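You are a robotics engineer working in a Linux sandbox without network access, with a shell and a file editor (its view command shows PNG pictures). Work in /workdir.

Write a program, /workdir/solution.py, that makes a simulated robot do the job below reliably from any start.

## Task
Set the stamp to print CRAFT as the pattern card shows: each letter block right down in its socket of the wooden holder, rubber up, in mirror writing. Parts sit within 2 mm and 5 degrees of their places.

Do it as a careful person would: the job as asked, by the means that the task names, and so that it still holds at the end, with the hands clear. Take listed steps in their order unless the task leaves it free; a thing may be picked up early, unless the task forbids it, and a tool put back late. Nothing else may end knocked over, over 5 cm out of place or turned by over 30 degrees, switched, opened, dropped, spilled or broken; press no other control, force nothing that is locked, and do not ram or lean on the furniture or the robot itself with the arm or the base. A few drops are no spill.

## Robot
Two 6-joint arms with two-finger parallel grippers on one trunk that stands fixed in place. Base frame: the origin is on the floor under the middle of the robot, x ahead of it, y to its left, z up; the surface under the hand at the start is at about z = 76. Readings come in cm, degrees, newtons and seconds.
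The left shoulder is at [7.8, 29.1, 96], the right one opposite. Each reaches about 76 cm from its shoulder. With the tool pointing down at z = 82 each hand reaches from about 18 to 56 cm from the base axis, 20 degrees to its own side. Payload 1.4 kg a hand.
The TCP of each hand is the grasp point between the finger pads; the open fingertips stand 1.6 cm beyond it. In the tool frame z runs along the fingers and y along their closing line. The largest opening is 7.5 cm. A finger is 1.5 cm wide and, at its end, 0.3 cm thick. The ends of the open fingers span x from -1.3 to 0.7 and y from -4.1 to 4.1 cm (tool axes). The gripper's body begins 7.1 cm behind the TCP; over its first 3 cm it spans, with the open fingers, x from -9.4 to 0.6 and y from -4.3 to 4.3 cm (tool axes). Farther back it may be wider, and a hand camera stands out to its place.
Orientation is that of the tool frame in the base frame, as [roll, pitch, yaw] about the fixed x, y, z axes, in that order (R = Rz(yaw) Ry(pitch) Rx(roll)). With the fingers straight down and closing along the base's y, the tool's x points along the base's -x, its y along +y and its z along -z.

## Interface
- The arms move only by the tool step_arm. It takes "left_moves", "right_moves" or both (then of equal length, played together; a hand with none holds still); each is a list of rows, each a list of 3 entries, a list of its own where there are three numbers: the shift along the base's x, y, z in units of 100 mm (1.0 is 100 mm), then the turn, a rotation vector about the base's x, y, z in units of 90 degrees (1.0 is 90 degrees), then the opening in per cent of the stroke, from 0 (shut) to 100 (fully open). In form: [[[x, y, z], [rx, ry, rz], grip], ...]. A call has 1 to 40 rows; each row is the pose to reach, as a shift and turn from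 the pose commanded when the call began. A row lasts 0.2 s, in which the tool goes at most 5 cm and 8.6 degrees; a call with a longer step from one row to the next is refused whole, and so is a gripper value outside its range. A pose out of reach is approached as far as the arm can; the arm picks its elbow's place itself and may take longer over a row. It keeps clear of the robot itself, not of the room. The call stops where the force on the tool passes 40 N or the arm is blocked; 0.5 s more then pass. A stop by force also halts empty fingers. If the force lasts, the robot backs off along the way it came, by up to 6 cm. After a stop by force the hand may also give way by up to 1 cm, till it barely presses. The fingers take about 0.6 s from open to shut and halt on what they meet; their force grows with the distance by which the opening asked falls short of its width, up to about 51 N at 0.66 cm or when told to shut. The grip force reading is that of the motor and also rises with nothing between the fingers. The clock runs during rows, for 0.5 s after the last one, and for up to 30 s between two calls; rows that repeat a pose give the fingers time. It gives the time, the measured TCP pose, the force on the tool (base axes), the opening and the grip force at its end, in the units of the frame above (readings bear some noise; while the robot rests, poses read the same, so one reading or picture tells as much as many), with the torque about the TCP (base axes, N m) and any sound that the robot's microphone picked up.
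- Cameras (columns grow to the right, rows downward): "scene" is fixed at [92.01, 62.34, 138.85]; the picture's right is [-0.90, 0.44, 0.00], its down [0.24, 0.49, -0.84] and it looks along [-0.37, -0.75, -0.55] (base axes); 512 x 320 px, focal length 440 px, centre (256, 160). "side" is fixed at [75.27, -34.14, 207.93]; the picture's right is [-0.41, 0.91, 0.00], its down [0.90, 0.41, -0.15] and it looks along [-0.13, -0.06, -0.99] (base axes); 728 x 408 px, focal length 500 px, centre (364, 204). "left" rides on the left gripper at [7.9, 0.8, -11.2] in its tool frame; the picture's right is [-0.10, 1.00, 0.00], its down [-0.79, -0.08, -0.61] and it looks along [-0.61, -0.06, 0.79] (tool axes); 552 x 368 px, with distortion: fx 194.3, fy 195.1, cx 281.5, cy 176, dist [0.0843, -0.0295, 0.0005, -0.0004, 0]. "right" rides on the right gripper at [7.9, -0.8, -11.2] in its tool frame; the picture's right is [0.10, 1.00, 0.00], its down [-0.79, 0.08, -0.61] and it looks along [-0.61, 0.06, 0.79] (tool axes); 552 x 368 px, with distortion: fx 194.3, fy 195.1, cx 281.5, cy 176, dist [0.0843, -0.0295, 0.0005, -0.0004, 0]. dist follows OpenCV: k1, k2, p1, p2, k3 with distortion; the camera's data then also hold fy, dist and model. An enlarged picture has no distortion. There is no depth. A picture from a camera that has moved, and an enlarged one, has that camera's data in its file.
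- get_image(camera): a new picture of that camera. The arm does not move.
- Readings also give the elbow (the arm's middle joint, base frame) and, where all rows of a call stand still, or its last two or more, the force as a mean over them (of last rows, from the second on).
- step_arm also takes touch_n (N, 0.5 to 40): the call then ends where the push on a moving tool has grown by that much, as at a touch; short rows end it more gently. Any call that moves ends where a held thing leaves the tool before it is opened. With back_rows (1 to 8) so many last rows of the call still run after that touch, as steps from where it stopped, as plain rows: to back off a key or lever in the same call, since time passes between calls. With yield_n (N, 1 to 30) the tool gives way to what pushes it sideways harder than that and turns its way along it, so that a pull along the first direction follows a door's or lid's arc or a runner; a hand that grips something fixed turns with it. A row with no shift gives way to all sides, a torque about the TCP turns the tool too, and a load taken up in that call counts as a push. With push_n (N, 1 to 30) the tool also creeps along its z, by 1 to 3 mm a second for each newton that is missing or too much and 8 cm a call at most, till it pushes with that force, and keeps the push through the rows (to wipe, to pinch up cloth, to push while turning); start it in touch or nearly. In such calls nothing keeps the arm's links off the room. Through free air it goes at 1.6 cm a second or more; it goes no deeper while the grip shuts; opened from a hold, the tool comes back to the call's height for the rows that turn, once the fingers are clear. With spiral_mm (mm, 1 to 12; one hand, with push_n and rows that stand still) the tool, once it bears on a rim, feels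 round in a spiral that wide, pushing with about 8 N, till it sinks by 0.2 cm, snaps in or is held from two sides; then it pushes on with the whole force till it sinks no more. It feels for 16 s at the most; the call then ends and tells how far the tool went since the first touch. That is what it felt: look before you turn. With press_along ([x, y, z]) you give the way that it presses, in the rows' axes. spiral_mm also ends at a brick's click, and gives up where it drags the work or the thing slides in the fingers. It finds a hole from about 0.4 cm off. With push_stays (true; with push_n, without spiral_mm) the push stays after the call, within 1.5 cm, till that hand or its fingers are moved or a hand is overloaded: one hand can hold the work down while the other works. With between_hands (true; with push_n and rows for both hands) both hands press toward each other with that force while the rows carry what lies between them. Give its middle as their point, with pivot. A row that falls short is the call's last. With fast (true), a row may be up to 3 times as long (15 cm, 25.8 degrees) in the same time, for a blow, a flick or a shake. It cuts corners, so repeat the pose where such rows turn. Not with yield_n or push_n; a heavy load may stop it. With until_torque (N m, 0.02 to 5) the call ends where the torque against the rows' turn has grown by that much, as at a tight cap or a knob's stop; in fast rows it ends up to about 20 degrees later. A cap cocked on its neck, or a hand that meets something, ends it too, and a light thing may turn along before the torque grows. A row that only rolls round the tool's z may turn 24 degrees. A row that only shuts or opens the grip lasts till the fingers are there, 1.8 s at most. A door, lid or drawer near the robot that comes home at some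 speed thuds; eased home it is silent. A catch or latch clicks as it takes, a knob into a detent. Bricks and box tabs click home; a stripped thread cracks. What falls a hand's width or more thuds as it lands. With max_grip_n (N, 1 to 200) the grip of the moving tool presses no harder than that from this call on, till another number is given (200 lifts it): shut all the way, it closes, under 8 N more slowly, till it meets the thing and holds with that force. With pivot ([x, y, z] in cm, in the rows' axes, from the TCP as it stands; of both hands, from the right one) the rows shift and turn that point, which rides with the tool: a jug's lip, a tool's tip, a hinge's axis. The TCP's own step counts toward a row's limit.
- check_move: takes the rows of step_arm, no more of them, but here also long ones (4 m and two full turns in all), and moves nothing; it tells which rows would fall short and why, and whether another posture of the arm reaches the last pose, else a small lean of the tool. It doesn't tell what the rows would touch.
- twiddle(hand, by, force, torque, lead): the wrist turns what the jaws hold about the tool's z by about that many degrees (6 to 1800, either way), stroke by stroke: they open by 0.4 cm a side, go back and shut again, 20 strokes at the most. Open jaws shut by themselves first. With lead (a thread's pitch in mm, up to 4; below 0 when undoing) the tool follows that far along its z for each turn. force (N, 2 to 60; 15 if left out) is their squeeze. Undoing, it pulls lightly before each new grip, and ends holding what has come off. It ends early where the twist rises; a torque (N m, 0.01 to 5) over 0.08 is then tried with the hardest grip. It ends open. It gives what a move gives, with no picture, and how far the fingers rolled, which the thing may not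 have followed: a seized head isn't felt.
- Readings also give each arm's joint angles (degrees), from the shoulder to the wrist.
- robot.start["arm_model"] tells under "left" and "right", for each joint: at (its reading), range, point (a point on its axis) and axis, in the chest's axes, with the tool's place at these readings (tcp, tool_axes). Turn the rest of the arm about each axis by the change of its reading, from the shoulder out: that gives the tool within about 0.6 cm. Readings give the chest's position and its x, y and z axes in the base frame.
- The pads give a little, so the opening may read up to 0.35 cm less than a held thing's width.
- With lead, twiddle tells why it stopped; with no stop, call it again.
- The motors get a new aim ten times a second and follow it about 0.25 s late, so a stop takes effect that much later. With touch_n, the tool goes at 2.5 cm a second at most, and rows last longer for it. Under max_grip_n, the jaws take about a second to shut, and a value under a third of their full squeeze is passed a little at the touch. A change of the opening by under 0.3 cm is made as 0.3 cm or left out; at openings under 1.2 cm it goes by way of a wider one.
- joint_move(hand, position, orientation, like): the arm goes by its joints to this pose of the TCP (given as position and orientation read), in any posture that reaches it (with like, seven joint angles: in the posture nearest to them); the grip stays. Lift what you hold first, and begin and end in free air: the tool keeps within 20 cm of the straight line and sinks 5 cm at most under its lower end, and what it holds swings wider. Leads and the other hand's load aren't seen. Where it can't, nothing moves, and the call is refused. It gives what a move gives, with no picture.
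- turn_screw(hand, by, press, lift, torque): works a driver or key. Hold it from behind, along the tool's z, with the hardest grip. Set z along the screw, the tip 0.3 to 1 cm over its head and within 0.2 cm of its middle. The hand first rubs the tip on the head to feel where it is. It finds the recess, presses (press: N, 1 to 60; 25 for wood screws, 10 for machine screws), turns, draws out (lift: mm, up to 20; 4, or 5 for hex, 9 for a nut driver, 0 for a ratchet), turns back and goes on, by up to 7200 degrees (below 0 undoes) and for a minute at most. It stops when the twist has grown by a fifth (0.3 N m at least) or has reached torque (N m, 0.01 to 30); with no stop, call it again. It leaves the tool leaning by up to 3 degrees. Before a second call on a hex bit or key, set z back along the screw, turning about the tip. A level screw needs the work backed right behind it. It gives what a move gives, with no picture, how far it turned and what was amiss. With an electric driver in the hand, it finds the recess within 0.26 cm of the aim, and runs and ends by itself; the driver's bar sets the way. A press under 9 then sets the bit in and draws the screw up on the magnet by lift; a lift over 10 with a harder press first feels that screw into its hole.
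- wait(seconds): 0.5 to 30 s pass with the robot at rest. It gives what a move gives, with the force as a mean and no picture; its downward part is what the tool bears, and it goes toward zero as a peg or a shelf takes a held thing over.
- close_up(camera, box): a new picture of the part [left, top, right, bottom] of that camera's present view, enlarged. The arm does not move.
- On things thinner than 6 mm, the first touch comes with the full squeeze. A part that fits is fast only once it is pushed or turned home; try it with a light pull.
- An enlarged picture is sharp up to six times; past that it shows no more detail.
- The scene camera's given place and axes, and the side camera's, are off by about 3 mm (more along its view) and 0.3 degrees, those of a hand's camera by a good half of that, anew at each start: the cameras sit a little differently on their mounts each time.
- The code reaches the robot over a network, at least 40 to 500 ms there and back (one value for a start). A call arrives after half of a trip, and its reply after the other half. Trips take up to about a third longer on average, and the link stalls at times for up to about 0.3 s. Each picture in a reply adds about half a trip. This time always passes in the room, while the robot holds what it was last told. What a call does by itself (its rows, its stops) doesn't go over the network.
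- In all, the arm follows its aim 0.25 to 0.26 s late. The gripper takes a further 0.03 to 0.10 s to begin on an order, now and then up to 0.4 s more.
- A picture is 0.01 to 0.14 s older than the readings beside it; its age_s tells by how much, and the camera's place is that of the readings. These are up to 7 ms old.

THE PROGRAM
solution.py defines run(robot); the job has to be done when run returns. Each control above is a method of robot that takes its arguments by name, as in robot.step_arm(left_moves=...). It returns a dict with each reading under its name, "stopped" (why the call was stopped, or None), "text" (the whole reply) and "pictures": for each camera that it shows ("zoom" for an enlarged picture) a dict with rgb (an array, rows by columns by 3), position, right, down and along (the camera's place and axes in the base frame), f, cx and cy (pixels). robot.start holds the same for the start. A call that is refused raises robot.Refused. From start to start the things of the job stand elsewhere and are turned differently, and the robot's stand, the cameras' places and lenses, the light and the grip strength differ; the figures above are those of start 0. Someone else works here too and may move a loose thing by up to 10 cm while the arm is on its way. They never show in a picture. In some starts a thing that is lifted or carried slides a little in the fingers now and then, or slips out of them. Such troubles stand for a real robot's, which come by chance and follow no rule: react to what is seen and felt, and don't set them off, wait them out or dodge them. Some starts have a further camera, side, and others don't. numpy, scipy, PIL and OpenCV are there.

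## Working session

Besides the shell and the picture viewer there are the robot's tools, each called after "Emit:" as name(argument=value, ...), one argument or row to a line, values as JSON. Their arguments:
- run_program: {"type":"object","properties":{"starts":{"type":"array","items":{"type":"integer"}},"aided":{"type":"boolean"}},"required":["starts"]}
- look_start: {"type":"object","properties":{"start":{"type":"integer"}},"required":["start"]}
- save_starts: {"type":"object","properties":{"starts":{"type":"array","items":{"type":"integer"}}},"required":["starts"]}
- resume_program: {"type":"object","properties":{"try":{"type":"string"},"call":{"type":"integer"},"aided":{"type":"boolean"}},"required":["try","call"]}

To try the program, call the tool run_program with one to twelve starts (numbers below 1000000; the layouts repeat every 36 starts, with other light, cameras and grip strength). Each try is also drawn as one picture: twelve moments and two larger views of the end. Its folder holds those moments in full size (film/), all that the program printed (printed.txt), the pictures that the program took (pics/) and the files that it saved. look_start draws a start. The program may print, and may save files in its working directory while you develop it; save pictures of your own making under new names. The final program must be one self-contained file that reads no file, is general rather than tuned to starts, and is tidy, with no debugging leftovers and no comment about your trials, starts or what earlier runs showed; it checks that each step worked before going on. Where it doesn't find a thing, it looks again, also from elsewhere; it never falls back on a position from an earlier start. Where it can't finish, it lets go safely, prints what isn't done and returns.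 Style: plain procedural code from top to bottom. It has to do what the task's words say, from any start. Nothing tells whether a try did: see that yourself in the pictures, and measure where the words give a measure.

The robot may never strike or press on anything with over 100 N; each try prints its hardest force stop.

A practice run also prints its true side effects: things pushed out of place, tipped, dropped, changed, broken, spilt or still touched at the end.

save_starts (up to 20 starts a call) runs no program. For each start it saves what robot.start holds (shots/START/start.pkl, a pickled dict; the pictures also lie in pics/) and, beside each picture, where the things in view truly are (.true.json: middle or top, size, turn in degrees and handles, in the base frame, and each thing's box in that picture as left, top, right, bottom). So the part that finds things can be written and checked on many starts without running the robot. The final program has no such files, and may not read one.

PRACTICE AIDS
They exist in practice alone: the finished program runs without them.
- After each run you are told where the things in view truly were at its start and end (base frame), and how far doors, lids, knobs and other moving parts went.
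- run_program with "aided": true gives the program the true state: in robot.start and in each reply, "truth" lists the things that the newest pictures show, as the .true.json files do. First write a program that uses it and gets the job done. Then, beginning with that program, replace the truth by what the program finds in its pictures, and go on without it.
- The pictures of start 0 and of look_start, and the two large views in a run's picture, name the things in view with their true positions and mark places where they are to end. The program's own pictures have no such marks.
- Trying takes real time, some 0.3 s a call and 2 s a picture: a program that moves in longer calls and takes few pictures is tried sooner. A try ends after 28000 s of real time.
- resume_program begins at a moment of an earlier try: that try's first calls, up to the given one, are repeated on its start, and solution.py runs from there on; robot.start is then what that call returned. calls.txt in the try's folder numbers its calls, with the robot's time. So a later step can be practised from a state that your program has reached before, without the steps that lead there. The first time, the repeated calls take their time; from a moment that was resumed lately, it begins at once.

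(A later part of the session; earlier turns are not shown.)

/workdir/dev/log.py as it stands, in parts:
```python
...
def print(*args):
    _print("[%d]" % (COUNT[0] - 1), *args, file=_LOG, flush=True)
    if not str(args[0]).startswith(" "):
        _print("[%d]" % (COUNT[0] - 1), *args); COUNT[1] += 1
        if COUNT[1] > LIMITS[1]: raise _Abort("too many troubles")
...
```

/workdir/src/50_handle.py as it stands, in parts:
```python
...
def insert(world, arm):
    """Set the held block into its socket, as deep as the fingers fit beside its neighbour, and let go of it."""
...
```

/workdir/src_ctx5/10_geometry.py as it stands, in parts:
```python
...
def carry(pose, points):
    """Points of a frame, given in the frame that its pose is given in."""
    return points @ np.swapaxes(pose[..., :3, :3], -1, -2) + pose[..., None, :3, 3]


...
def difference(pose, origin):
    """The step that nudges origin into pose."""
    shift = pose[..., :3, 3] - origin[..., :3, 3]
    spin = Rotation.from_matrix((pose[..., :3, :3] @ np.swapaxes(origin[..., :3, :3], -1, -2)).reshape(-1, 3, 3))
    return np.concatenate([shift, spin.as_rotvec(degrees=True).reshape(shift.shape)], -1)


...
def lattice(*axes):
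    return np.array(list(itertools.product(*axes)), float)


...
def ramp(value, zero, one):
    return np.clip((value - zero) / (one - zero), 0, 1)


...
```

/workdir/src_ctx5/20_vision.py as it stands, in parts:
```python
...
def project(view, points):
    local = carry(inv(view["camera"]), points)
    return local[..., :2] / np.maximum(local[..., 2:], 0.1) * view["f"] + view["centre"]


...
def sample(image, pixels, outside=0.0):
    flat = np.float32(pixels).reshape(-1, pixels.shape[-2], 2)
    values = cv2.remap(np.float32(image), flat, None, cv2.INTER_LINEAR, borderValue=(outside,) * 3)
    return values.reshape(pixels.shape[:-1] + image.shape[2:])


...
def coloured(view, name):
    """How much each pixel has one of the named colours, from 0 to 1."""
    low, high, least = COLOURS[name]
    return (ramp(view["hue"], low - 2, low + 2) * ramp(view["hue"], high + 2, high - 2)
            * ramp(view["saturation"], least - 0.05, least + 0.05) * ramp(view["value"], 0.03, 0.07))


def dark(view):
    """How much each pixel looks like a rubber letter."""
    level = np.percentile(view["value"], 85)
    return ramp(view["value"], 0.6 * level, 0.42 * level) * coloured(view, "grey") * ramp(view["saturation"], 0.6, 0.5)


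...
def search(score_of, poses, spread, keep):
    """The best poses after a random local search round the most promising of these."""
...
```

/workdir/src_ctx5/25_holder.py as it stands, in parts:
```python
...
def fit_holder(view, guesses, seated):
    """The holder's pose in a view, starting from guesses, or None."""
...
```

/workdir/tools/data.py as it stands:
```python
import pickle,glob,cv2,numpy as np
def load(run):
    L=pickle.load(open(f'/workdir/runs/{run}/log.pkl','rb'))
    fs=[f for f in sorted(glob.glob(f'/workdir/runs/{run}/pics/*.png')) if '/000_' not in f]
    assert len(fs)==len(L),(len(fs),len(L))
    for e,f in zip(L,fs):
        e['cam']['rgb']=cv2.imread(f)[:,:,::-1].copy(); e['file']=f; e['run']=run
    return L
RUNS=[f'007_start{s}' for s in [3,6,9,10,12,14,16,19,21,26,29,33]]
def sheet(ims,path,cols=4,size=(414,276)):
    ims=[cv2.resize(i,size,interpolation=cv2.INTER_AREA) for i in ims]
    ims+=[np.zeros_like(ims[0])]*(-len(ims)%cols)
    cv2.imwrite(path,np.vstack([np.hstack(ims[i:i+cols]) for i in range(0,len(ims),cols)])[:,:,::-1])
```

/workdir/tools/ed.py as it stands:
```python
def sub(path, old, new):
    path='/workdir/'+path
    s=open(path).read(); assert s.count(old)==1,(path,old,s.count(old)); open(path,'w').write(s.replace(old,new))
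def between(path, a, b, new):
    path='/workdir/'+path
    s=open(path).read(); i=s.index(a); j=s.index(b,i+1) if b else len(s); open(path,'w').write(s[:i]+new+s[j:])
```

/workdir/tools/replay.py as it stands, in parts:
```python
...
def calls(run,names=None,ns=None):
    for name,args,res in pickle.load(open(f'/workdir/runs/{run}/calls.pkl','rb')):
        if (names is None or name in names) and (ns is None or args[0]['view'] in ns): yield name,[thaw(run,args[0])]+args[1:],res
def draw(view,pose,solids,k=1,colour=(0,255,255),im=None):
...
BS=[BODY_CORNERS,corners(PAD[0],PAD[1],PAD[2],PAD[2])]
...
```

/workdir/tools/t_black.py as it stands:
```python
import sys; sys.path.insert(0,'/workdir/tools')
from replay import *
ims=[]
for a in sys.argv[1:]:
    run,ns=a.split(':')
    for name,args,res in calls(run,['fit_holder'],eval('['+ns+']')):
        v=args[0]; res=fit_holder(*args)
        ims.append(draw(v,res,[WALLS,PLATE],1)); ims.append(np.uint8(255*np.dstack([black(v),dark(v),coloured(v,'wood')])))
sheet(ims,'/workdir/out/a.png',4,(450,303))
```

View /workdir/out/a.png

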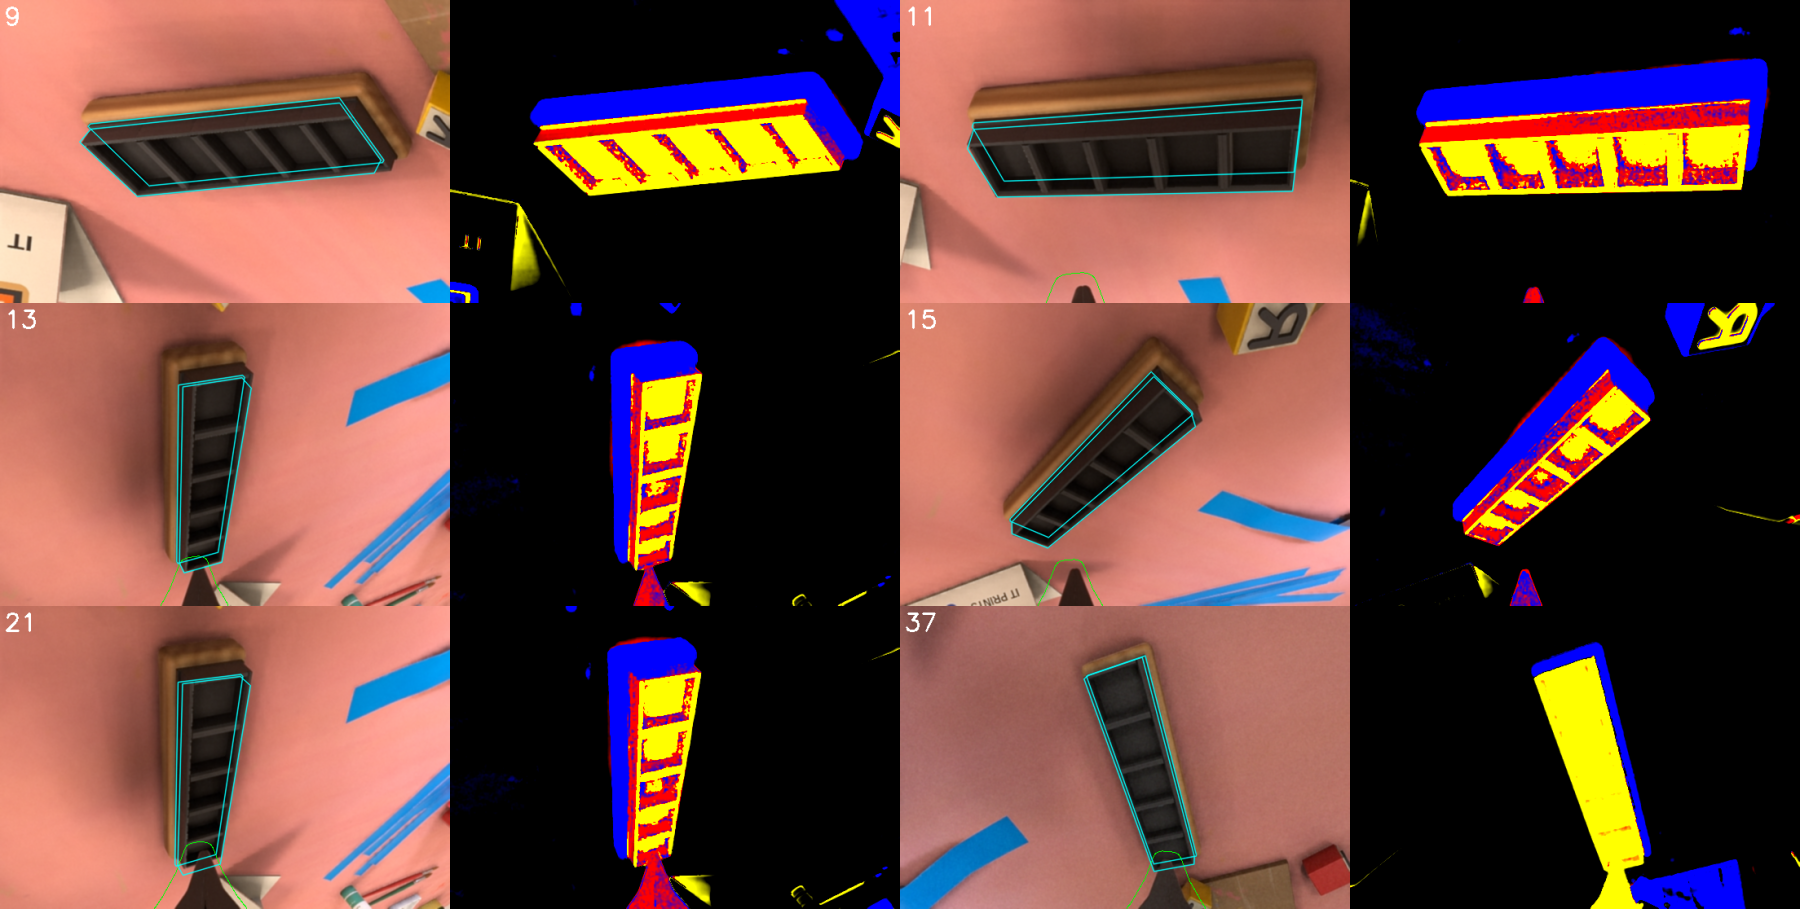

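```bash
cd /workdir && cat > tools/t_wall.py <<'E'
import sys; sys.path.insert(0,'/workdir/tools')
from replay import *
import io,contextlib,re
out=[]
for run in sorted(glob.glob('runs/019*')+glob.glob('runs/02*')):
    run=run[5:]
    for name,args,res in calls(run,['fit_holder'],range(0,16)):
        v=args[0]
        if res is None: continue
        eye=carry(inv(res),v['camera'][None,:3,3])[0]; level=np.percentile(v['value'],85)
        def S(p):
            px=project(v,carry(res,p)); return [np.median(sample(v[k],px)) for k in ('hue','saturation')]+[np.median(sample(v['value'],px))/level]
        if abs(eye[0])>13:
            s=np.sign(eye[0])
            out.append((run,v['n'],'end',S(lattice([s*6.85],np.linspace(-1.2,1.2,7),(-.5,-.7,-.9,-1.1))),S(lattice([s*7.15,s*7.3],np.linspace(-1.2,1.2,7),[-1.4]))))
        if abs(eye[1])>8:
            s=np.sign(eye[1])
            out.append((run,v['n'],'long',S(lattice(np.linspace(-6,6,9),[s*1.67],(-.4,-.6,-.8))),S(lattice(np.linspace(-6,6,9),[s*2.0],[-1.55,-1.7]))))
pickle.dump(out,open('out/wall.pkl','wb'))
for kind in ('end','long'):
    for i,nm in ((3,'wall'),(4,'wood')):
        a=np.array([o[i] for o in out if o[2]==kind and '57' not in o[0]]); print(kind,nm,len(a),*[np.percentile(a[:,k],[0,5,50,95,100]) for k in range(3)])
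for name,args,res in calls('021_start57',['fit_holder'],[13]):
    v=args[0]; level=np.percentile(v['value'],85); h,w=v['value'].shape
    x=int(210/450*w)
    for y in range(int(36/303*h),int(82/303*h),3): print(y,'%.0f %.2f %.2f'%(v['hue'][y,x],v['saturation'][y,x],v['value'][y,x]/level),end=' | ')
E
python3 tools/t_wall.py
```

```text
end wall 70 [ 80.65  91.46 140.93 184.72 192.48] [0.05 0.06 0.1  0.21 0.35] [0.14 0.16 0.24 0.32 0.42]
end wood 70 [62.35 70.6  76.94 87.6  90.43] [0.16 0.29 0.32 0.34 0.35] [0.19 0.42 0.59 0.74 0.81]
long wall 160 [  0.   166.6  185.57 193.43 198.03] [0.   0.09 0.14 0.2  0.24] [0.   0.18 0.25 0.31 0.37]
long wood 160 [ 0.   76.84 84.84 91.19 92.76] [0.   0.28 0.3  0.32 0.33] [0.   0.63 0.86 0.94 0.98]
44 26 0.25 0.40 | 47 26 0.28 0.34 | 50 39 0.38 0.32 | 53 48 0.42 0.33 | 56 49 0.42 0.35 | 59 47 0.47 0.35 | 62 59 0.39 0.42 | 65 65 0.39 0.48 | 68 67 0.38 0.49 | 71 66 0.39 0.45 | 74 66 0.39 0.40 | 77 59 0.38 0.28 | 80 43 0.39 0.17 | 83 51 0.27 0.20 | 86 56 0.27 0.21 | 89 55 0.26 0.21 | 92 52 0.18 0.21 | 95 177 0.22 0.26 | 98 181 0.27 0.24 | 
```

```bash
cd /workdir && cat > tools/t_black2.py <<'E'
import sys; sys.path.insert(0,'/workdir/tools')
import replay as R
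from replay import *
import io,contextlib,re
from multiprocessing import Pool
old=R.black
def mk(k):
    def new(view):
        level = np.percentile(view["value"], 85)
        return np.maximum(dark(view), ramp(view["value"] / level + k * coloured(view, "wood"), 0.38, 0.28))
    return new
def one(run):
    out=[]
    for i,(name,args,res) in enumerate(calls(run,['fit_holder'])):
        if i>7 and i%4: continue
        row=[run,args[0]['n'],len(args[2])]
        for f in (old,mk(.07),mk(.1)):
            R.black=f; b=io.StringIO()
            with contextlib.redirect_stdout(b): p=R.fit_holder(*args)
            row.append((float(re.search(r'share (\S+)',b.getvalue())[1]),p))
        out.append(row)
    return out
if __name__=='__main__':
    cv2.setNumThreads(1)
    runs=[r[5:] for r in sorted(glob.glob('runs/020*')+glob.glob('runs/021*'))]
    rows=sum(Pool(2).map(one,runs,1),[]); pickle.dump(rows,open('out/black2.pkl','wb'))
    S=np.array([[x[0] for x in r[3:]] for r in rows]); print(len(rows),S.mean(0),np.percentile(S,[0,2,10,50],axis=0))
    for r in rows:
        d=[np.full(6,9.) if r[3][1] is None or x[1] is None else difference(x[1],r[3][1]) for x in r[4:]]
        if abs(r[3][0]-r[4][0])>.08 or abs(d[0][:3]).max()>.12: print(r[:3],[x[0] for x in r[3:]],d[0])
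E
OMP_NUM_THREADS=1 timeout 570 python3 tools/t_black2.py | cut -c1-140 | head -60
```

```text
313 [0.91 0.91 0.91] [[0.2  0.23 0.23]
 [0.62 0.65 0.64]
 [0.79 0.81 0.81]
 [0.94 0.94 0.94]]
['020_start53', 9, 0] [0.8, 0.69, 0.77] [-0.02  0.01  0.01 -0.   -0.15  0.04]
['020_start53', 13, 0] [0.71, 0.83, 0.53] [-0.    0.    0.01 -0.03  0.07 -0.03]
['020_start53', 144, 4] [0.9, 0.92, 0.9] [-0.13  0.05  0.12  1.07 -0.3   1.16]
['020_start58', 15, 0] [0.97, 0.82, 0.94] [ 0.    0.   -0.   -0.01 -0.06 -0.01]
['020_start58', 27, 0] [0.7, 0.96, 0.96] [9. 9. 9. 9. 9. 9.]
['020_start59', 52, 1] [0.59, 0.31, 0.31] [9. 9. 9. 9. 9. 9.]
['020_start61', 13, 0] [0.79, 0.97, 0.97] [-0.    0.01  0.01 -0.02  0.   -0.01]
['020_start61', 15, 0] [0.88, 0.72, 0.85] [-0.    0.01  0.   -0.06 -0.1  -0.03]
['020_start61', 34, 0] [0.79, 0.95, 0.95] [9. 9. 9. 9. 9. 9.]
['020_start66', 15, 0] [0.8, 0.63, 0.68] [-0.01  0.    0.   -0.05 -0.21 -0.01]
['021_start57', 9, 0] [0.73, 0.97, 0.97] [-0.05  1.    0.43 -3.4   3.21 -2.27]
['021_start57', 11, 0] [0.69, 0.98, 0.98] [-0.18  0.04  0.04 -0.87 -5.03  0.48]
['021_start57', 13, 0] [0.59, 0.96, 0.96] [ 0.06  0.72  0.21 -1.24  2.28 -0.9 ]
['021_start57', 15, 0] [0.65, 0.7, 0.69] [-0.14  0.59  0.39  0.45  3.47 -0.31]
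['021_start57', 17, 0] [0.68, 0.97, 0.97] [-0.15  1.23  0.52 -3.2   3.2  -2.53]
['021_start57', 25, 0] [0.2, 0.92, 0.92] [9. 9. 9. 9. 9. 9.]
['021_start57', 49, 0] [0.64, 0.68, 0.62] [-0.12  0.58  0.37  0.17  3.33 -0.47]
['021_start71', 11, 0] [0.23, 0.23, 0.23] [9. 9. 9. 9. 9. 9.]
```

```bash
cd /workdir && python3 - <<'E'
import sys; sys.path.insert(0,'tools')
from ed import *
sub('src/20_vision.py','''    level = np.percentile(view["value"], 85)
    return np.maximum(dark(view), ramp(view["value"], 0.38 * level, 0.28 * level) * (1 - coloured(view, "wood")))''','''    brightness = view["value"] / np.percentile(view["value"], 85)
    return np.maximum(dark(view), ramp(brightness + 0.08 * coloured(view, "wood"), 0.38, 0.28))''')
E
python3 tools/t_black.py 020_start58:27 020_start59:52 020_start61:34 021_start71:11 020_start53:144,150 021_start57:15 020_start60:171 | cut -c1-120
```

```text
   holder share 0.96 score 0.42 [0.96 0.96 0.19 0.96 0.96]
   holder share 0.31 score 0.72 [0.19 0.19 0.31 0.2  0.19]
   holder share 0.95 score 0.18 [0.   0.   0.8  0.8  0.95]
   holder share 0.23 score 0.52 [0.03 0.02 0.03 0.03 0.23]
   holder share 0.92 score 1.70 [0.9  0.9  0.9  0.92 0.9 ]
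   holder share 0.88 score 1.65 [0.84 0.85 0.88 0.84 0.84]
   holder share 0.66 score 1.00 [0.64 0.64 0.64 0.64 0.66]
   holder share 0.84 score 1.62 [0.84 0.83 0.84 0.83 0.84]
```

View /workdir/out/a.png

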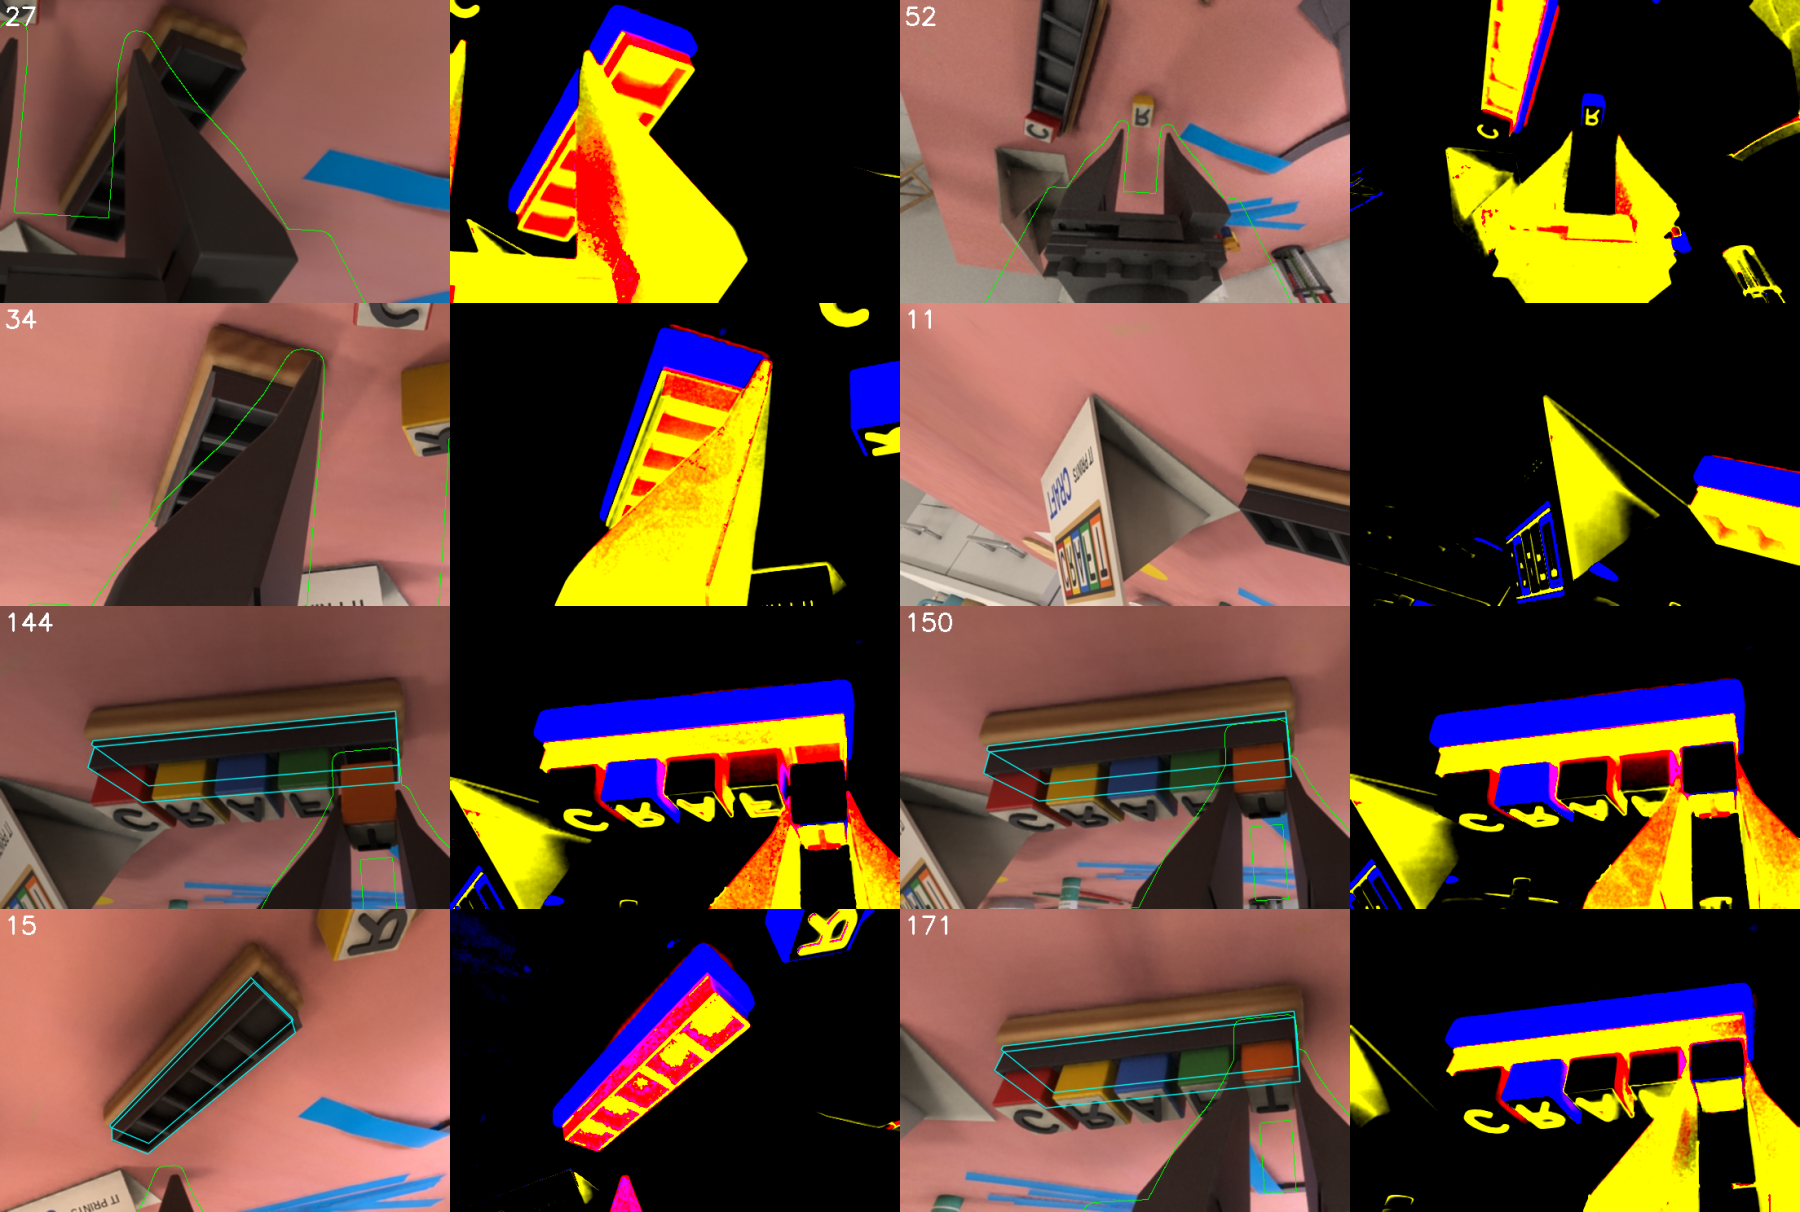

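```bash
cd /workdir && tools/lg 021_start62 100 175 "holder \[|seated" | grep -E "^\[" | cut -c1-135 | grep -vE "saw [CAFTEP]"
```

```text
[100] held C [ 0.03 -0.02 -0.06 0.44 0.07 0.09] share 0.83 share 0.83 sure 7.74 match 0.80 score 7.75
[100] fit [ 0.05 -0.11 1.66 -0.05 0.16 -0.07] sunk 0.04
[100] landing [-0.07 -0.32 -0.06] height 0.56
[100] settled [-0.07 -0.03 -0. -0.3 -0.01 -0.07] expect [ 0.12 0.1 -0.15]
[102] held C [ 0.02 -0.01 -0.04 0.14 0.1 -0.08] share 0.80 share 0.81 sure 7.52 match 0.79 score 7.51
[102] fit [ 0.19 0.29 1.67 0.85 -0.13 -0.14] sunk 0.02
[102] landing [ 0.08 0.11 -0.13] height 0.57
[102] settled [-0.01 0.05 -0.14 0.15 0.04 0.13] expect [ 0. -0.01 0.12]
[104] held C [ 0.03 -0.01 -0.04 0.14 0.12 -0.1 ] share 0.82 share 0.82 sure 7.60 match 0.79 score 7.58
[104] fit [0.11 0.18 1.65 0.62 0.05 0.12] sunk 0.04
[104] landing [-0. -0.01 0.12] height 0.55
[106] held C [ 0.04 -0.01 -0.03 0.11 0.62 -0.15] share 0.79 share 0.81 sure 7.72 match 0.80 score 6.99
[106] fit [ 0.01 0.01 0.49 -0.88 0.57 0.8 ] sunk 0.52
[107] grasp R right 0.0 0.0 0.0 0.0 k 3 phi 330 cost 5.1 [ 13. 68. -46. -49. 14. 26.]
[108] saw R [ 63.39 -14.02 77.55] [ 63.34 -13.84 77.71] up [-0.01 0.03 1. ] share 0.98 sure 6.72 match 0.82 score 8.31
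[108] grasp R right 0.0 0.0 0.0 0.0 k 3 phi 330 cost 4.4 [ 13. 68. -46. -48. 14. 27.]
[109] saw R [ 63.27 -13.9 77.8 ] [ 63.34 -13.8 77.74] up [-0.01 0.01 1. ] share 0.94 sure 5.30 match 0.81 score 7.62
[109] at grasp [-0.28 -0.23 -0.39 -0.04 0.75 -0.02] seen shift [ 0.03 0.08 -0.02]
[110] saw R [ 63.3 -13.82 77.78] [ 63.33 -13.76 77.78] up [-0.01 0. 1. ] share 0.98 sure 3.93 match 0.74 score 6.73
[110] at grasp [ 0.14 -0.23 0.23 0.04 -0.24 0.12] seen shift [ 0.06 0.09 -0.03]
[110] opening 2.13 [ 0.16 -0.23 0.24 -0.03 -0.3 0.07]
[111] held R [-0.03 0.14 0.06 0.35 0.91 0.15] share 0.88 share 0.88 sure 4.75 match 0.78 score 8.28
[111] rest [ 34. -17.5 77.4] up [0. 0. 1.] tip 0 cost 3.9 [ 13. 24. 31. -51. 31. 98.]
[111] rest [ 34. -17.5 77.4] up [0. 0. 1.] tip 0 cost 3.9 [ 13. 24. 31. -51. 31. 98.]
[112] held R [-0. 0.01 0.06 -0.32 3.4 -0.19] share 0.87 share 0.87 sure 3.78 match 0.74 score 7.41
[112] rest [ 34. -17.5 77.4] up [0. 0. 1.] tip 10 cost 4.0 [ 17. 22. 33. -53. 24. 93.]
[113] taken 0.00
[113] STOP right_moves R [ 34.24 -19.11 84.07]
[113] TEXT 0.11]
[113] Trouble: the right arm didn't get there (test).
[113] TEXT .1]
[113] Trouble: the right arm didn't get there (stopped in row 5 (right hand): the held thing left the tool; the commanded pose is now t
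[113] Trouble: block R is not in the fingers.
[118] saw R [ 36.82 -26.51 77.8 ] None
[127] saw R [ 35.27 -25.7 77.8 ] None
[133] saw R [ 35.27 -26.39 77.8 ] [ 35.32 -26.45 77.46] up [ 1. -0.01 -0. ] share 0.96 sure 0.62 match 0.00 score 15.45
[136] saw R [ 35.01 -25.57 77.8 ] [ 35.3 -26.37 77.03] up [ 1. -0.03 0.05] share 0.81 sure 1.61 match 0.00 score 18.48
[138] grasp R right 0.0 0.0 0.0 0.0 k 2 phi 300 cost 6.8 [-17. 36. 27. -49. 27. -62.]
[139] saw R [ 35.33 -26.46 77.43] None
[139] Trouble: block R is not where it was.
[144] saw R [ 39.23 -32.6 77.8 ] [ 39.45 -33.06 76.66] up [ 0.99 -0.12 -0.1 ] share 0.62 sure 0.13 match 0.00 score 7.32
[154] saw R [ 38.51 -31.61 77.8 ] [ 38.69 -32.11 77.29] up [-1. 0.01 -0. ] share 0.86 sure 1.56 match 0.00 score 23.80
[160] saw R [ 38.7 -32.21 77.8 ] [ 38.77 -32.32 77.44] up [-1. 0. -0.] share 0.67 sure 0.75 match 0.00 score 19.07
[163] saw R [ 38.19 -31.45 77.8 ] [ 38.44 -32.13 77.21] up [-1. 0.02 0.03] share 0.88 sure 1.71 match 0.00 score 19.44
[165] grasp R right 0.0 0.0 0.0 0.0 k 0 phi 290 cost 8.1 [-19. 38. 16. -43. 17. -58.]
[166] saw R [ 38.27 -31.78 77.48] [ 38.55 -32.63 77.05] up [-1. -0. 0.09] share 0.96 sure 1.25 match 0.00 score 8.76
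[166] grasp R right 0.0 0.0 0.0 0.0 k 0 phi 280 cost 9.3 [-16. 34. 20. -49. 9. -62.]
[167] saw R [ 38.53 -32.55 77.05] [ 38.63 -32.58 77.08] up [-1. -0. 0.01] share 0.98 sure 1.15 match 0.00 score 9.09
[167] grasp R right 0.0 0.0 0.0 0.0 k 0 phi 280 cost 8.9 [-16. 34. 20. -49. 9. -62.]
[168] saw R [ 38.63 -32.58 77.06] [ 38.59 -32.56 77.06] up [-1. -0.02 0.01] share 0.97 sure 0.96 match 0.00 score 8.89
[168] at grasp [-0.2 -0.04 0.04 0.02 0.17 -0.14] seen shift [-0.02 0. -0.06]
[169] saw R [ 38.61 -32.58 77. ] [ 38.4 -32.17 78.12] up [-0.17 0.25 -0.95] share 0.85 sure 0.09 match 0.00 score 8.33
[169] at grasp [-0.03 -0.03 0.06 -0.09 -0.13 0.02] seen shift [-0.21 0.41 1.13]
[169] opening 2.66 [-0.03 -0.03 0.07 -0.01 -0.02 0.04]
[169] TEXT -0.9]
[169] Trouble: the right arm didn't get there (stopped in row 4 (right hand): the held thing left the tool; the commanded pose is now t
[174] saw R [ 40. -32.43 77.8 ] [ 39.77 -32.23 78.22] up [ 1. -0. -0.01] share 0.76 sure 0.33 match 0.00 score 19.04
```

```bash
cd /workdir && tools/lg 021_start62 176 330 "holder \[|seated" | grep -E "^\[" | cut -c1-135 | grep -vE "saw [CAFTEP]|settled"; python3 tools/replay.py 021_start62 "[118,127,139,168,169,205,259,260]" 4
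```

```text
[183] TRAVEL left [-33. 9. -23. -4. 8. 22.] [ 0.12 1.51 -1.28 0.87 -0.79 -0.01]
[185] saw R [ 39.56 -31.35 77.8 ] None
[191] saw R [ 39.66 -32. 77.8 ] [ 39.77 -32.11 77.44] up [-1. 0. -0.] share 0.65 sure 0.31 match 0.00 score 18.12
[192] TRAVEL left [-34. 15. -7. -8. -0. 24.] [ 0.25 1.45 -1.76 1.6 -0.99 -0.17]
[194] saw R [ 39.23 -31.18 77.8 ] None
[196] grasp R right 0.0 0.0 0.0 0.0 k 0 phi 40 cost 6.8 [ -11. 13. 68. -129. 16. 14.]
[197] saw R [ 39.77 -32.24 78.2 ] [ 40.02 -32.28 77.03] up [ 1. -0.02 0.02] share 0.94 sure 0.08 match 0.00 score 9.08
[197] grasp R right 0.0 0.0 0.0 0.0 k 0 phi 90 cost 9.8 [ 4. 27. 27. -55. -0. 98.]
[198] saw R [ 39.99 -32.28 77.06] [ 39.53 -32.34 77.06] up [1. 0.01 0. ] share 0.98 sure 4.18 match 0.80 score 9.55
[198] grasp R right 0.0 0.0 0.0 0.0 k 0 phi 90 cost 8.8 [ 3. 27. 28. -55. -0. 97.]
[199] saw R [ 39.55 -32.34 77.07] [ 39.59 -32.3 77.05] up [1. 0.01 0. ] share 0.98 sure 4.44 match 0.80 score 9.32
[199] at grasp [-0.08 -0.21 -0.07 -0. 0.13 -0.13] seen shift [ 0.05 0.04 -0.01]
[200] saw R [ 39.6 -32.3 77.06] [ 39.57 -32.19 77.01] up [ 1. 0.01 -0. ] share 0.99 sure 4.88 match 0.82 score 9.17
[200] at grasp [ 0.03 -0.02 0.06 0.05 0.12 0.13] seen shift [-0.02 0.1 -0.04]
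[200] opening 2.7 [ 0.03 -0.02 0.06 0.05 0.12 0.13]
[201] held R [-0. 0.15 -0.03 -0.19 -0.09 0.16] share 0.98 share 0.98 sure 5.34 match 0.86 score 9.73
[201] rest [33.5 -1.5 77.1] up [1. 0. 0.] tip 0 cost 8.8 [ 52. 41. 3. -45. -0. 68.]
[201] rest [33.5 -1.5 77.1] up [1. 0. 0.] tip 0 cost 8.8 [ 52. 41. 3. -45. -0. 68.]
[202] held R [ 0.01 -0. -0.02 0.05 -0.03 0.01] share 0.99 share 0.99 sure 5.39 match 0.83 score 9.74
[202] rest [33.5 -1.5 77.1] up [1. 0. 0.] tip 0 cost 8.8 [ 52. 41. 3. -45. -0. 68.]
[203] taken 0.00
[203] down 0.3 [ 0. -0.01 0.27 -0.02 0.11 0.02]
[204] saw R [33.5 -1.5 77.1] [33.57 -1.64 77.57] up [ 1. -0. -0.01] share 0.97 sure 4.21 match 0.81 score 10.07
[204] grasp R right 0.0 0.0 0.0 0.0 k 0 phi 40 cost 6.7 [ 29. 40. 14. -52. 50. 92.]
[205] saw R [33.58 -1.66 77.61] None
[205] Trouble: block R is not where it was.
[210] saw R [33.41 -2.1 77.8 ] [33.47 -2.36 77.87] up [ 1. -0.02 0. ] share 0.96 sure 3.45 match 0.89 score 21.12
[223] TRAVEL left [ 22. -9. 18. -14. -0. -2.] [-0. 0.64 -1.75 1.79 0.28 0.77]
[225] TRAVEL left [-34. 15. -7. -8. -0. 24.] [-0.17 1.57 -2.02 1.65 -1.18 0.25]
[228] grasp R right 0.0 0.0 0.0 0.0 k 2 phi 300 cost 6.8 [ 26. 41. 15. -54. 30. -85.]
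[229] saw R [33.51 -2.3 77.73] [33.59 -1.5 77.14] up [ 1. -0.02 0.03] share 0.97 sure 1.13 match 0.00 score 9.00
[229] grasp R right 0.0 0.0 0.0 0.0 k 2 phi 300 cost 5.8 [ 27. 42. 14. -54. 30. -86.]
[230] saw R [33.57 -1.52 77.29] [33.58 -1.44 77.27] up [ 1. 0.03 -0.01] share 0.98 sure 1.33 match 0.00 score 9.09
[230] at grasp [ 0.24 -0.1 0.17 -0.17 -0.59 -0.06] seen shift [ 0.04 0.09 -0.08]
[231] saw R [33.61 -1.43 77.21] [33.6 -1.36 77.09] up [ 0.99 -0.03 -0.11] share 0.98 sure 1.36 match 0.00 score 9.02
[231] at grasp [ 0.05 -0.26 -0.09 -0.31 -0.02 -0.05] seen shift [-0.01 -0. -0. ]
[231] opening 2.74 [ 0.04 -0.26 -0.09 -0.35 0.05 0. ]
[232] held R [-0.01 0.14 0.08 0.05 6.23 -0.1 ] share 0.98 share 0.99 sure 0.87 match 0.00 score 9.56
[232] rest [33.5 -1.5 77.4] up [0. 0. 1.] tip 20 cost 6.0 [ 48. 21. 53. -120. -6. -5.]
[233] held R [ 0.05 -0. -0.09 -0. -0.2 0.05] share 0.99 share 0.99 sure 0.46 match 0.00 score 8.74
[233] rest [33.5 -1.5 77.4] up [0. 0. 1.] tip 20 cost 6.0 [ 48. 21. 52. -119. -6. -5.]
[234] taken 0.00
[234] down 0.3 [ 0.09 0.23 0.07 0.76 -0.54 0.01]
[234] down 0.7 [ 0.38 0.53 0.05 1.53 -1.35 -0.04]
[235] saw R [33.5 -1.5 77.4] [33.72 -1.02 77.78] up [0.03 0.01 1. ] share 0.91 sure 4.96 match 0.81 score 11.35
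[235] grasp R right 0.0 0.0 0.0 0.0 k 1 phi 350 cost 1.3 [ 45. 38. 6. -43. -10. -95.]
[236] saw R [33.74 -0.99 77.77] [33.72 -1.64 77.67] up [-0.01 -0.03 1. ] share 0.99 sure 8.93 match 0.84 score 7.86
[236] grasp R right 0.0 0.0 0.0 0.0 k 1 phi 350 cost 0.3 [ 44. 37. 7. -44. -10. -94.]
[237] saw R [33.69 -1.61 77.73] [33.7 -1.51 77.64] up [-0.01 -0.03 1. ] share 0.99 sure 8.38 match 0.86 score 7.68
[237] at grasp [-0.1 -0.09 -0.13 -0.27 0.06 -0.02] seen shift [-0.02 0.12 -0.05]
[238] saw R [33.67 -1.49 77.68] [33.69 -1.44 77.66] up [-0.01 -0.03 1. ] share 0.97 sure 6.41 match 0.80 score 6.46
[238] at grasp [-0.19 0.01 0.11 -0.21 0.03 0.01] seen shift [-0.01 0.06 0.03]
[238] opening 2.09 [-0.24 0.05 0.12 -0.21 0.03 0.01]
[239] held R [-0.07 0.15 0.1 -0.22 2.04 -0.05] share 0.87 share 0.88 sure 6.88 match 0.79 score 7.04
[239] rest [ 34. -19.5 77.4] up [0. 0. 1.] tip 0 cost 3.3 [ 20. 20. 36. -55. -12. -90.]
[242] held R [ 0.03 -0.01 -0.05 0.27 -1.11 0.02] share 0.82 share 0.77 sure 6.89 match 0.70 score 6.99
[242] fit [ 0.01 -0.13 6.49 -0.15 0.78 0.06] sunk 0.07
[244] held R [ 0.05 -0.01 -0.08 0.16 -1.04 0.01] share 0.70 share 0.71 sure 6.18 match 0.68 score 6.53
[244] fit [ 0.12 -0.24 3.48 -0.24 0.28 -0.01] sunk 0.04
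[246] held R [ 0.07 -0.01 -0.12 0.16 -1.17 0.09] share 0.66 share 0.67 sure 6.28 match 0.69 score 6.63
[246] fit [ 0.04 -0.25 1.83 -0.17 -0.08 0.06] sunk 0.04
[246] landing [-0.09 -0.54 0.08] height 0.73
[248] held R [ 0.07 -0.01 -0.13 0.12 -1.22 0.15] share 0.66 share 0.66 sure 5.93 match 0.68 score 6.33
[248] fit [ 0.2 0.31 1.86 1.06 -0.29 -0.01] sunk 0.00
[248] landing [0.07 0.05 0. ] height 0.76
[250] held R [ 0.07 -0.01 -0.13 0.14 -1.17 0.09] share 0.70 share 0.71 sure 6.38 match 0.66 score 6.71
[250] fit [ 0.13 0.14 1.74 0.75 -0.21 -0.15] sunk 0.01
[250] landing [ 0.01 -0.09 -0.14] height 0.64
[252] held R [ 0.07 -0.02 -0.13 0.14 -1.21 0.15] share 0.65 share 0.66 sure 5.72 match 0.68 score 6.12
[252] fit [ 0.2 0.25 1.75 1.05 -0.4 -0. ] sunk 0.00
[252] landing [0.09 0.03 0.01] height 0.65
[254] held R [ 0.07 -0.01 -0.13 0.13 -1.19 0.13] share 0.69 share 0.69 sure 6.39 match 0.68 score 6.78
[254] fit [ 0.15 0.33 1.75 1.17 -0.27 0.07] sunk 0.00
[254] landing [0.04 0.11 0.07] height 0.65
[256] held R [ 0.07 -0.01 -0.13 0.13 -1.21 0.15] share 0.65 share 0.65 sure 5.61 match 0.69 score 6.01
[256] fit [ 0.19 0.33 1.75 1.24 -0.36 -0.22] sunk 0.00
[256] landing [ 0.08 0.11 -0.21] height 0.65
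[258] held R [ 0.11 -0.02 -0.15 0.36 -0.47 0.13] share 0.69 share 0.82 sure 5.99 match 0.68 score 6.39
[258] fit [ 0.01 0.01 0.78 -0.14 0.26 0.36] sunk 0.26
[260] held R [ 0.62 0.26 0.72 0.19 28.04 0. ] share 0.15 share 0.87 sure 3.56 match 0.47 score 5.05
[260] Trouble: block R has slid in the fingers.
[278] TRAVEL left [-34. 15. -7. -8. -0. 24.] [-0.2 1.87 -2.27 1.51 -0.92 0.18]
[282] held R [ 0.03 -0.01 -0.05 0.18 -1.11 0.13] share 0.96 share 0.95 sure 8.32 match 0.82 score 8.36
[282] rest [ 34. -19.5 77.4] up [0. 0. 1.] tip 0 cost 3.3 [ 19. 20. 36. -56. -11. -89.]
[282] TRAVEL left [ 22. -9. 18. -14. -0. -2.] [-0.16 0.38 -1.37 1.67 0.19 0.93]
[285] held R [-0. 0. -0.01 0.16 -0.05 0.02] share 0.81 share 0.81 sure 6.72 match 0.72 score 6.73
[285] fit [ 0.15 0.02 6.44 0.12 0.66 -0.05] sunk 0.06
[287] held R [ 0.01 -0. -0.02 -0.07 0.14 -0.15] share 0.72 share 0.74 sure 6.57 match 0.69 score 6.81
[287] fit [0.08 0.05 3.69 0.02 0.1 0.13] sunk 0.05
[289] held R [ 0.04 -0.01 -0.08 -0.02 -0.08 -0. ] share 0.69 share 0.69 sure 6.33 match 0.70 score 6.62
[289] fit [-0.07 -0.31 1.85 -0.43 0.15 0.09] sunk 0.01
[289] landing [-0.21 -0.62 0.1 ] height 0.75
[291] held R [ 0.04 -0.01 -0.08 -0.03 -0.06 -0.02] share 0.69 share 0.69 sure 6.22 match 0.67 score 6.55
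[291] fit [ 0.05 0.12 1.85 0.51 -0.01 -0.01] sunk 0.00
[291] landing [-0.08 -0.17 -0. ] height 0.75
[293] held R [ 0.04 -0.01 -0.08 -0.04 -0.07 0.01] share 0.68 share 0.68 sure 6.19 match 0.67 score 6.53
[293] fit [ 0.12 0.32 1.86 1.01 -0.17 0.05] sunk 0.00
[293] landing [-0.01 0.05 0.06] height 0.76
[295] held R [ 0.05 -0. -0.05 -0.08 0.65 -0.13] share 0.68 share 0.69 sure 6.23 match 0.67 score 5.98
[295] fit [ 0. 0. 0.66 -0.32 0.35 0.17] sunk 0.36
[297] held R [ 0.05 -0. -0.05 -0.09 0.68 -0.15] share 0.67 share 0.69 sure 6.69 match 0.68 score 5.50
[297] fit [0. 0. 0.02 0.04 0.11 0.35] sunk 1.02
[298] grasp A left 0.0 0.0 0.0 0.0 k 0 phi 250 cost 10.6 [-30. 71. -55. -36. 7. 19.]
[298] TEXT d out of reach, approached as far as the arm can: row 20 (row 20: the arm can't take that pose from this posture; short by 0
[298] Trouble: the left arm didn't get there (out of reach).
[298] TRAVEL left [ 22. -9. 18. -14. -0. -2.] [ 0.27 1.22 1.58 -0.13 0.38 0.5 ]
[323] grasp A left 0.0 0.0 0.0 0.0 k 0 phi 240 cost 10.8 [-31. 57. -24. -61. 10. 18.]
[325] grasp A left 0.0 0.0 0.0 0.0 k 0 phi 240 cost 10.0 [-31. 59. -26. -61. 9. 17.]
[326] at grasp [-0.16 0.18 -0. 0.22 0.29 0.24] seen shift [ 0.01 -0.01 0.01]
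[327] at grasp [-0.25 0.21 -0.77 0.49 0.72 0.17] seen shift [-0.67 0.16 0.44]
[327] opening 2.74 [-0.24 0.25 -0.78 0.49 0.72 0.17]
[328] held A [-1.11 0.11 2.69 -0.2 24.58 0.2 ] share 0.49 share 0.82 sure 0.32 match 0.00 score 5.76
[328] rest [33.5 -1.5 77.1] up [-1. 0. 0.] tip 10 cost 10.3 [ -44. 20. 51. -114. -11. -11.]
[329] held A [ 0.09 0.01 0.09 0.03 5.86 -0.06] share 0.35 share 0.43 sure 0.01 match 0.00 score 6.35
[329] rest [33.5 -1.5 77.1] up [-1. 0. 0.] tip 10 cost 10.6 [ -44. 22. 56. -127. -13. -11.]
[330] taken 0.00
[330] down 0.3 [-0.24 0.31 -0.57 0.76 0.5 0.02]
[330] down 0.7 [-0.08 0.18 -0.92 0.37 0.18 0.09]
[330] down 1.1 [ 0.09 -0.12 -0.94 -0.39 -0.51 -0.07]
[330] down 1.5 [ 0.34 -0.28 -0.96 -1.06 -1.13 -0.14]
8
```

View /workdir/out/a.png

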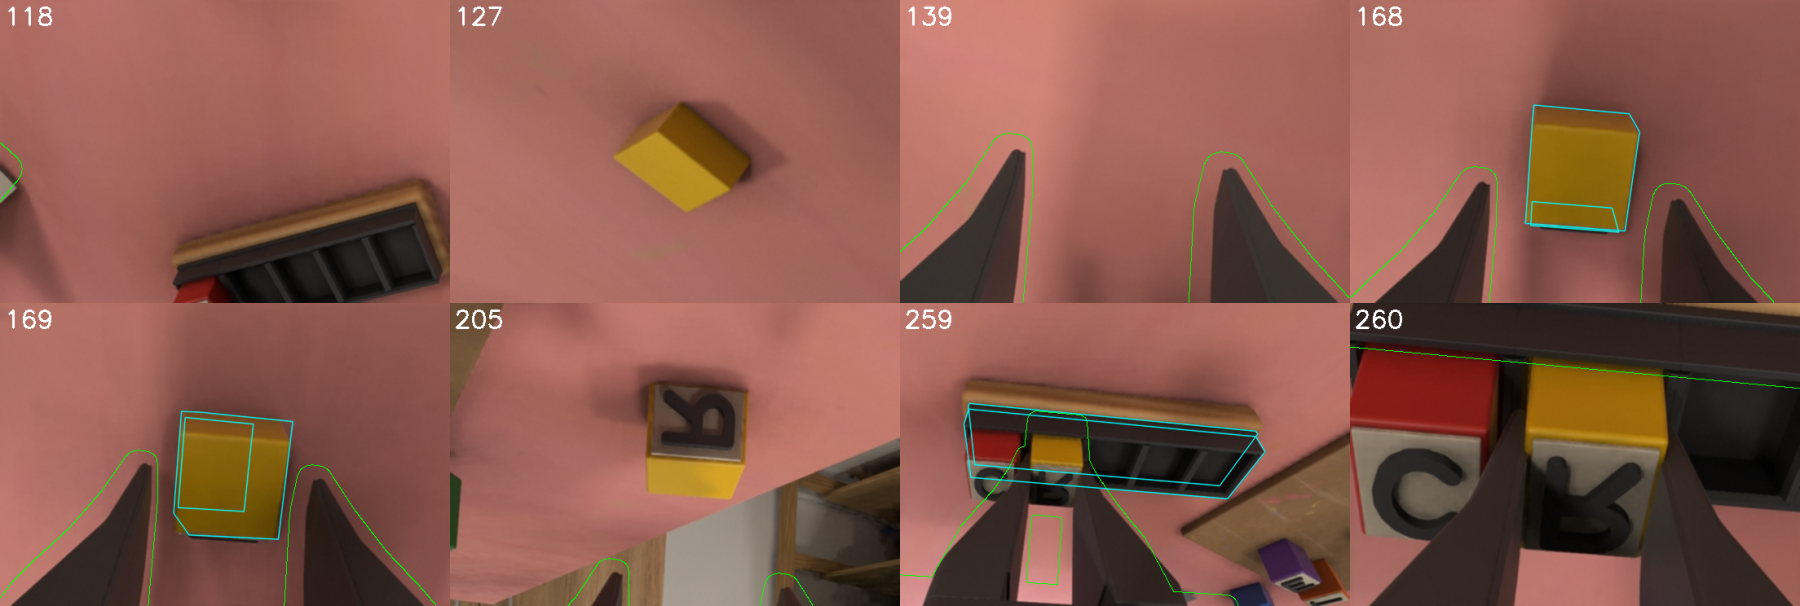

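```bash
cd /workdir && cat > tools/t_why.py <<'E'
import sys; sys.path.insert(0,'/workdir/tools')
import replay as R
from replay import *
import builtins
ims=[]
def spy(it,*a,**k):
    if not a:
        it=list(it)
        if it and isinstance(it[0],dict) and 'default' not in k:
            for f in it: print('     ',f['pose'][:3,3],f['pose'][2,:3],' '.join('%s %.2f'%i for i in list(f.items())[1:]))
            ims.append(draw(V,builtins.max(it,**k)['pose'],BS))
    return builtins.max(it,*a,**k)
R.max=spy
for a in sys.argv[1:]:
    run,ns=a.split(':')
    for name,args,res in calls(run,['find_block','fit_held'],eval('['+ns+']')):
        V=v=args[0]; print(run,v['n'],name,args[1]); getattr(R,name)(*args)
        ims.append(np.uint8(255*np.dstack([coloured(v,args[1]),coloured(v,'pad'),dark(v)])))
sheet(ims,'/workdir/out/a.png',4,(450,303))
E
python3 tools/t_why.py 021_start62:127,169,205,260,327,328 | cut -c1-150
```

```text
021_start62 127 find_block R
      [ 35.31 -25.57  77.89] [ 0.99 -0.09 -0.08] share 0.23 merit 25.94 sure 1.96 match 0.00 score 25.25
      [ 35.42 -26.18  77.3 ] [ 1.    0.   -0.01] share 0.52 merit 25.78 sure 1.28 match 0.00 score 24.24
      [ 35.5  -26.13  77.34] [ 1.   -0.08 -0.01] share 0.25 merit 26.11 sure 1.83 match 0.00 score 25.36
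      [ 35.36 -25.78  77.68] [ 0.31  0.1  -0.95] share 0.35 merit 25.65 sure 1.45 match 0.00 score 24.58
021_start62 169 find_block R
      [ 38.6  -32.71  76.75] [ 0.33 -0.03 -0.94] share 0.76 merit 10.54 sure 0.43 match 0.00 score 8.26
      [ 38.6  -32.7   76.78] [ 0.32 -0.03 -0.95] share 0.82 merit 10.74 sure 0.42 match 0.00 score 8.27
      [ 38.4  -32.17  78.12] [-0.17  0.25 -0.95] share 0.85 merit 10.88 sure 0.09 match 0.00 score 8.33
      [ 38.6  -32.69  76.81] [ 0.32 -0.03 -0.95] share 0.79 merit 10.63 sure 0.40 match 0.00 score 8.25
021_start62 205 find_block R
      [32.27 -0.05 79.02] [-0.   -0.53  0.85] share 0.22 merit 4.11 sure 7.22 match 0.08 score 3.27
      [32.33 -0.17 79.06] [-0.   -0.55  0.83] share 0.24 merit 4.38 sure 7.43 match 0.10 score 3.47
      [32.74 -0.71 79.03] [-0.53  0.2   0.82] share 0.23 merit 3.72 sure 7.95 match 0.03 score 2.97
      [32.57 -0.49 78.91] [-0.34 -0.26  0.91] share 0.13 merit 2.23 sure 6.68 match -0.18 score 2.19
021_start62 260 fit_held R
      [-0.11  0.16  1.96] [ 0.01  0.22 -0.98] share 0.66 merit 8.41 sure 6.20 match 0.69 score 5.05
      [-0.11  0.16  1.96] [ 0.01  0.22 -0.98] share 0.66 merit 8.41 sure 6.20 match 0.69 score 5.05
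      [0.66 0.3  2.44] [ 0.09  0.65 -0.75] share 0.87 merit 8.60 sure 3.56 match 0.47 score 5.05
      [-0.11  0.15  1.95] [ 0.01  0.22 -0.98] share 0.65 merit 8.39 sure 6.20 match 0.69 score 5.05
  held R [ 0.62  0.26  0.72  0.19 28.04  0.  ] free [ 0.2  -0.12 -0.31 -5.24  1.01 -4.67] share 0.15 share 0.87 merit 8.60 sure 3.56 match 0.47 score 
021_start62 327 find_block A
      [55.36  2.43 77.18] [ 0.14  0.9  -0.41] share 0.80 merit 8.52 sure 0.28 match 0.00 score 6.11
      [53.7   2.88 78.67] [ 0.04  0.98 -0.19] share 0.49 merit 5.26 sure 0.20 match 0.00 score 3.80
      [54.79  2.4  77.51] [-0.98 -0.   -0.19] share 0.55 merit 7.51 sure 0.55 match 0.00 score 5.85
      [55.37  2.43 77.18] [ 0.14  0.9  -0.41] share 0.79 merit 8.50 sure 0.28 match 0.00 score 6.13
021_start62 328 fit_held A
      [-1.69 -0.01  3.89] [ 0.57 -0.18  0.8 ] share 0.82 merit 8.22 sure 0.32 match 0.00 score 5.76
      [-1.73  0.08  3.92] [0.58 0.02 0.81] share 0.49 merit 6.84 sure 0.27 match 0.00 score 5.37
      [-0.98  0.06  2.29] [ 0.67 -0.03  0.74] share 0.51 merit 6.33 sure 0.18 match 0.00 score 4.81
      [-1.14  0.01  2.02] [0.88 0.03 0.47] share 0.73 merit 7.25 sure 0.19 match 0.00 score 5.06
  held A [-1.11  0.11  2.69 -0.2  24.58  0.2 ] free [  0.07  -0.12  -0.06 -10.37   1.06  -6.18] share 0.49 share 0.82 merit 8.22 sure 0.32 match 0.00 
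```

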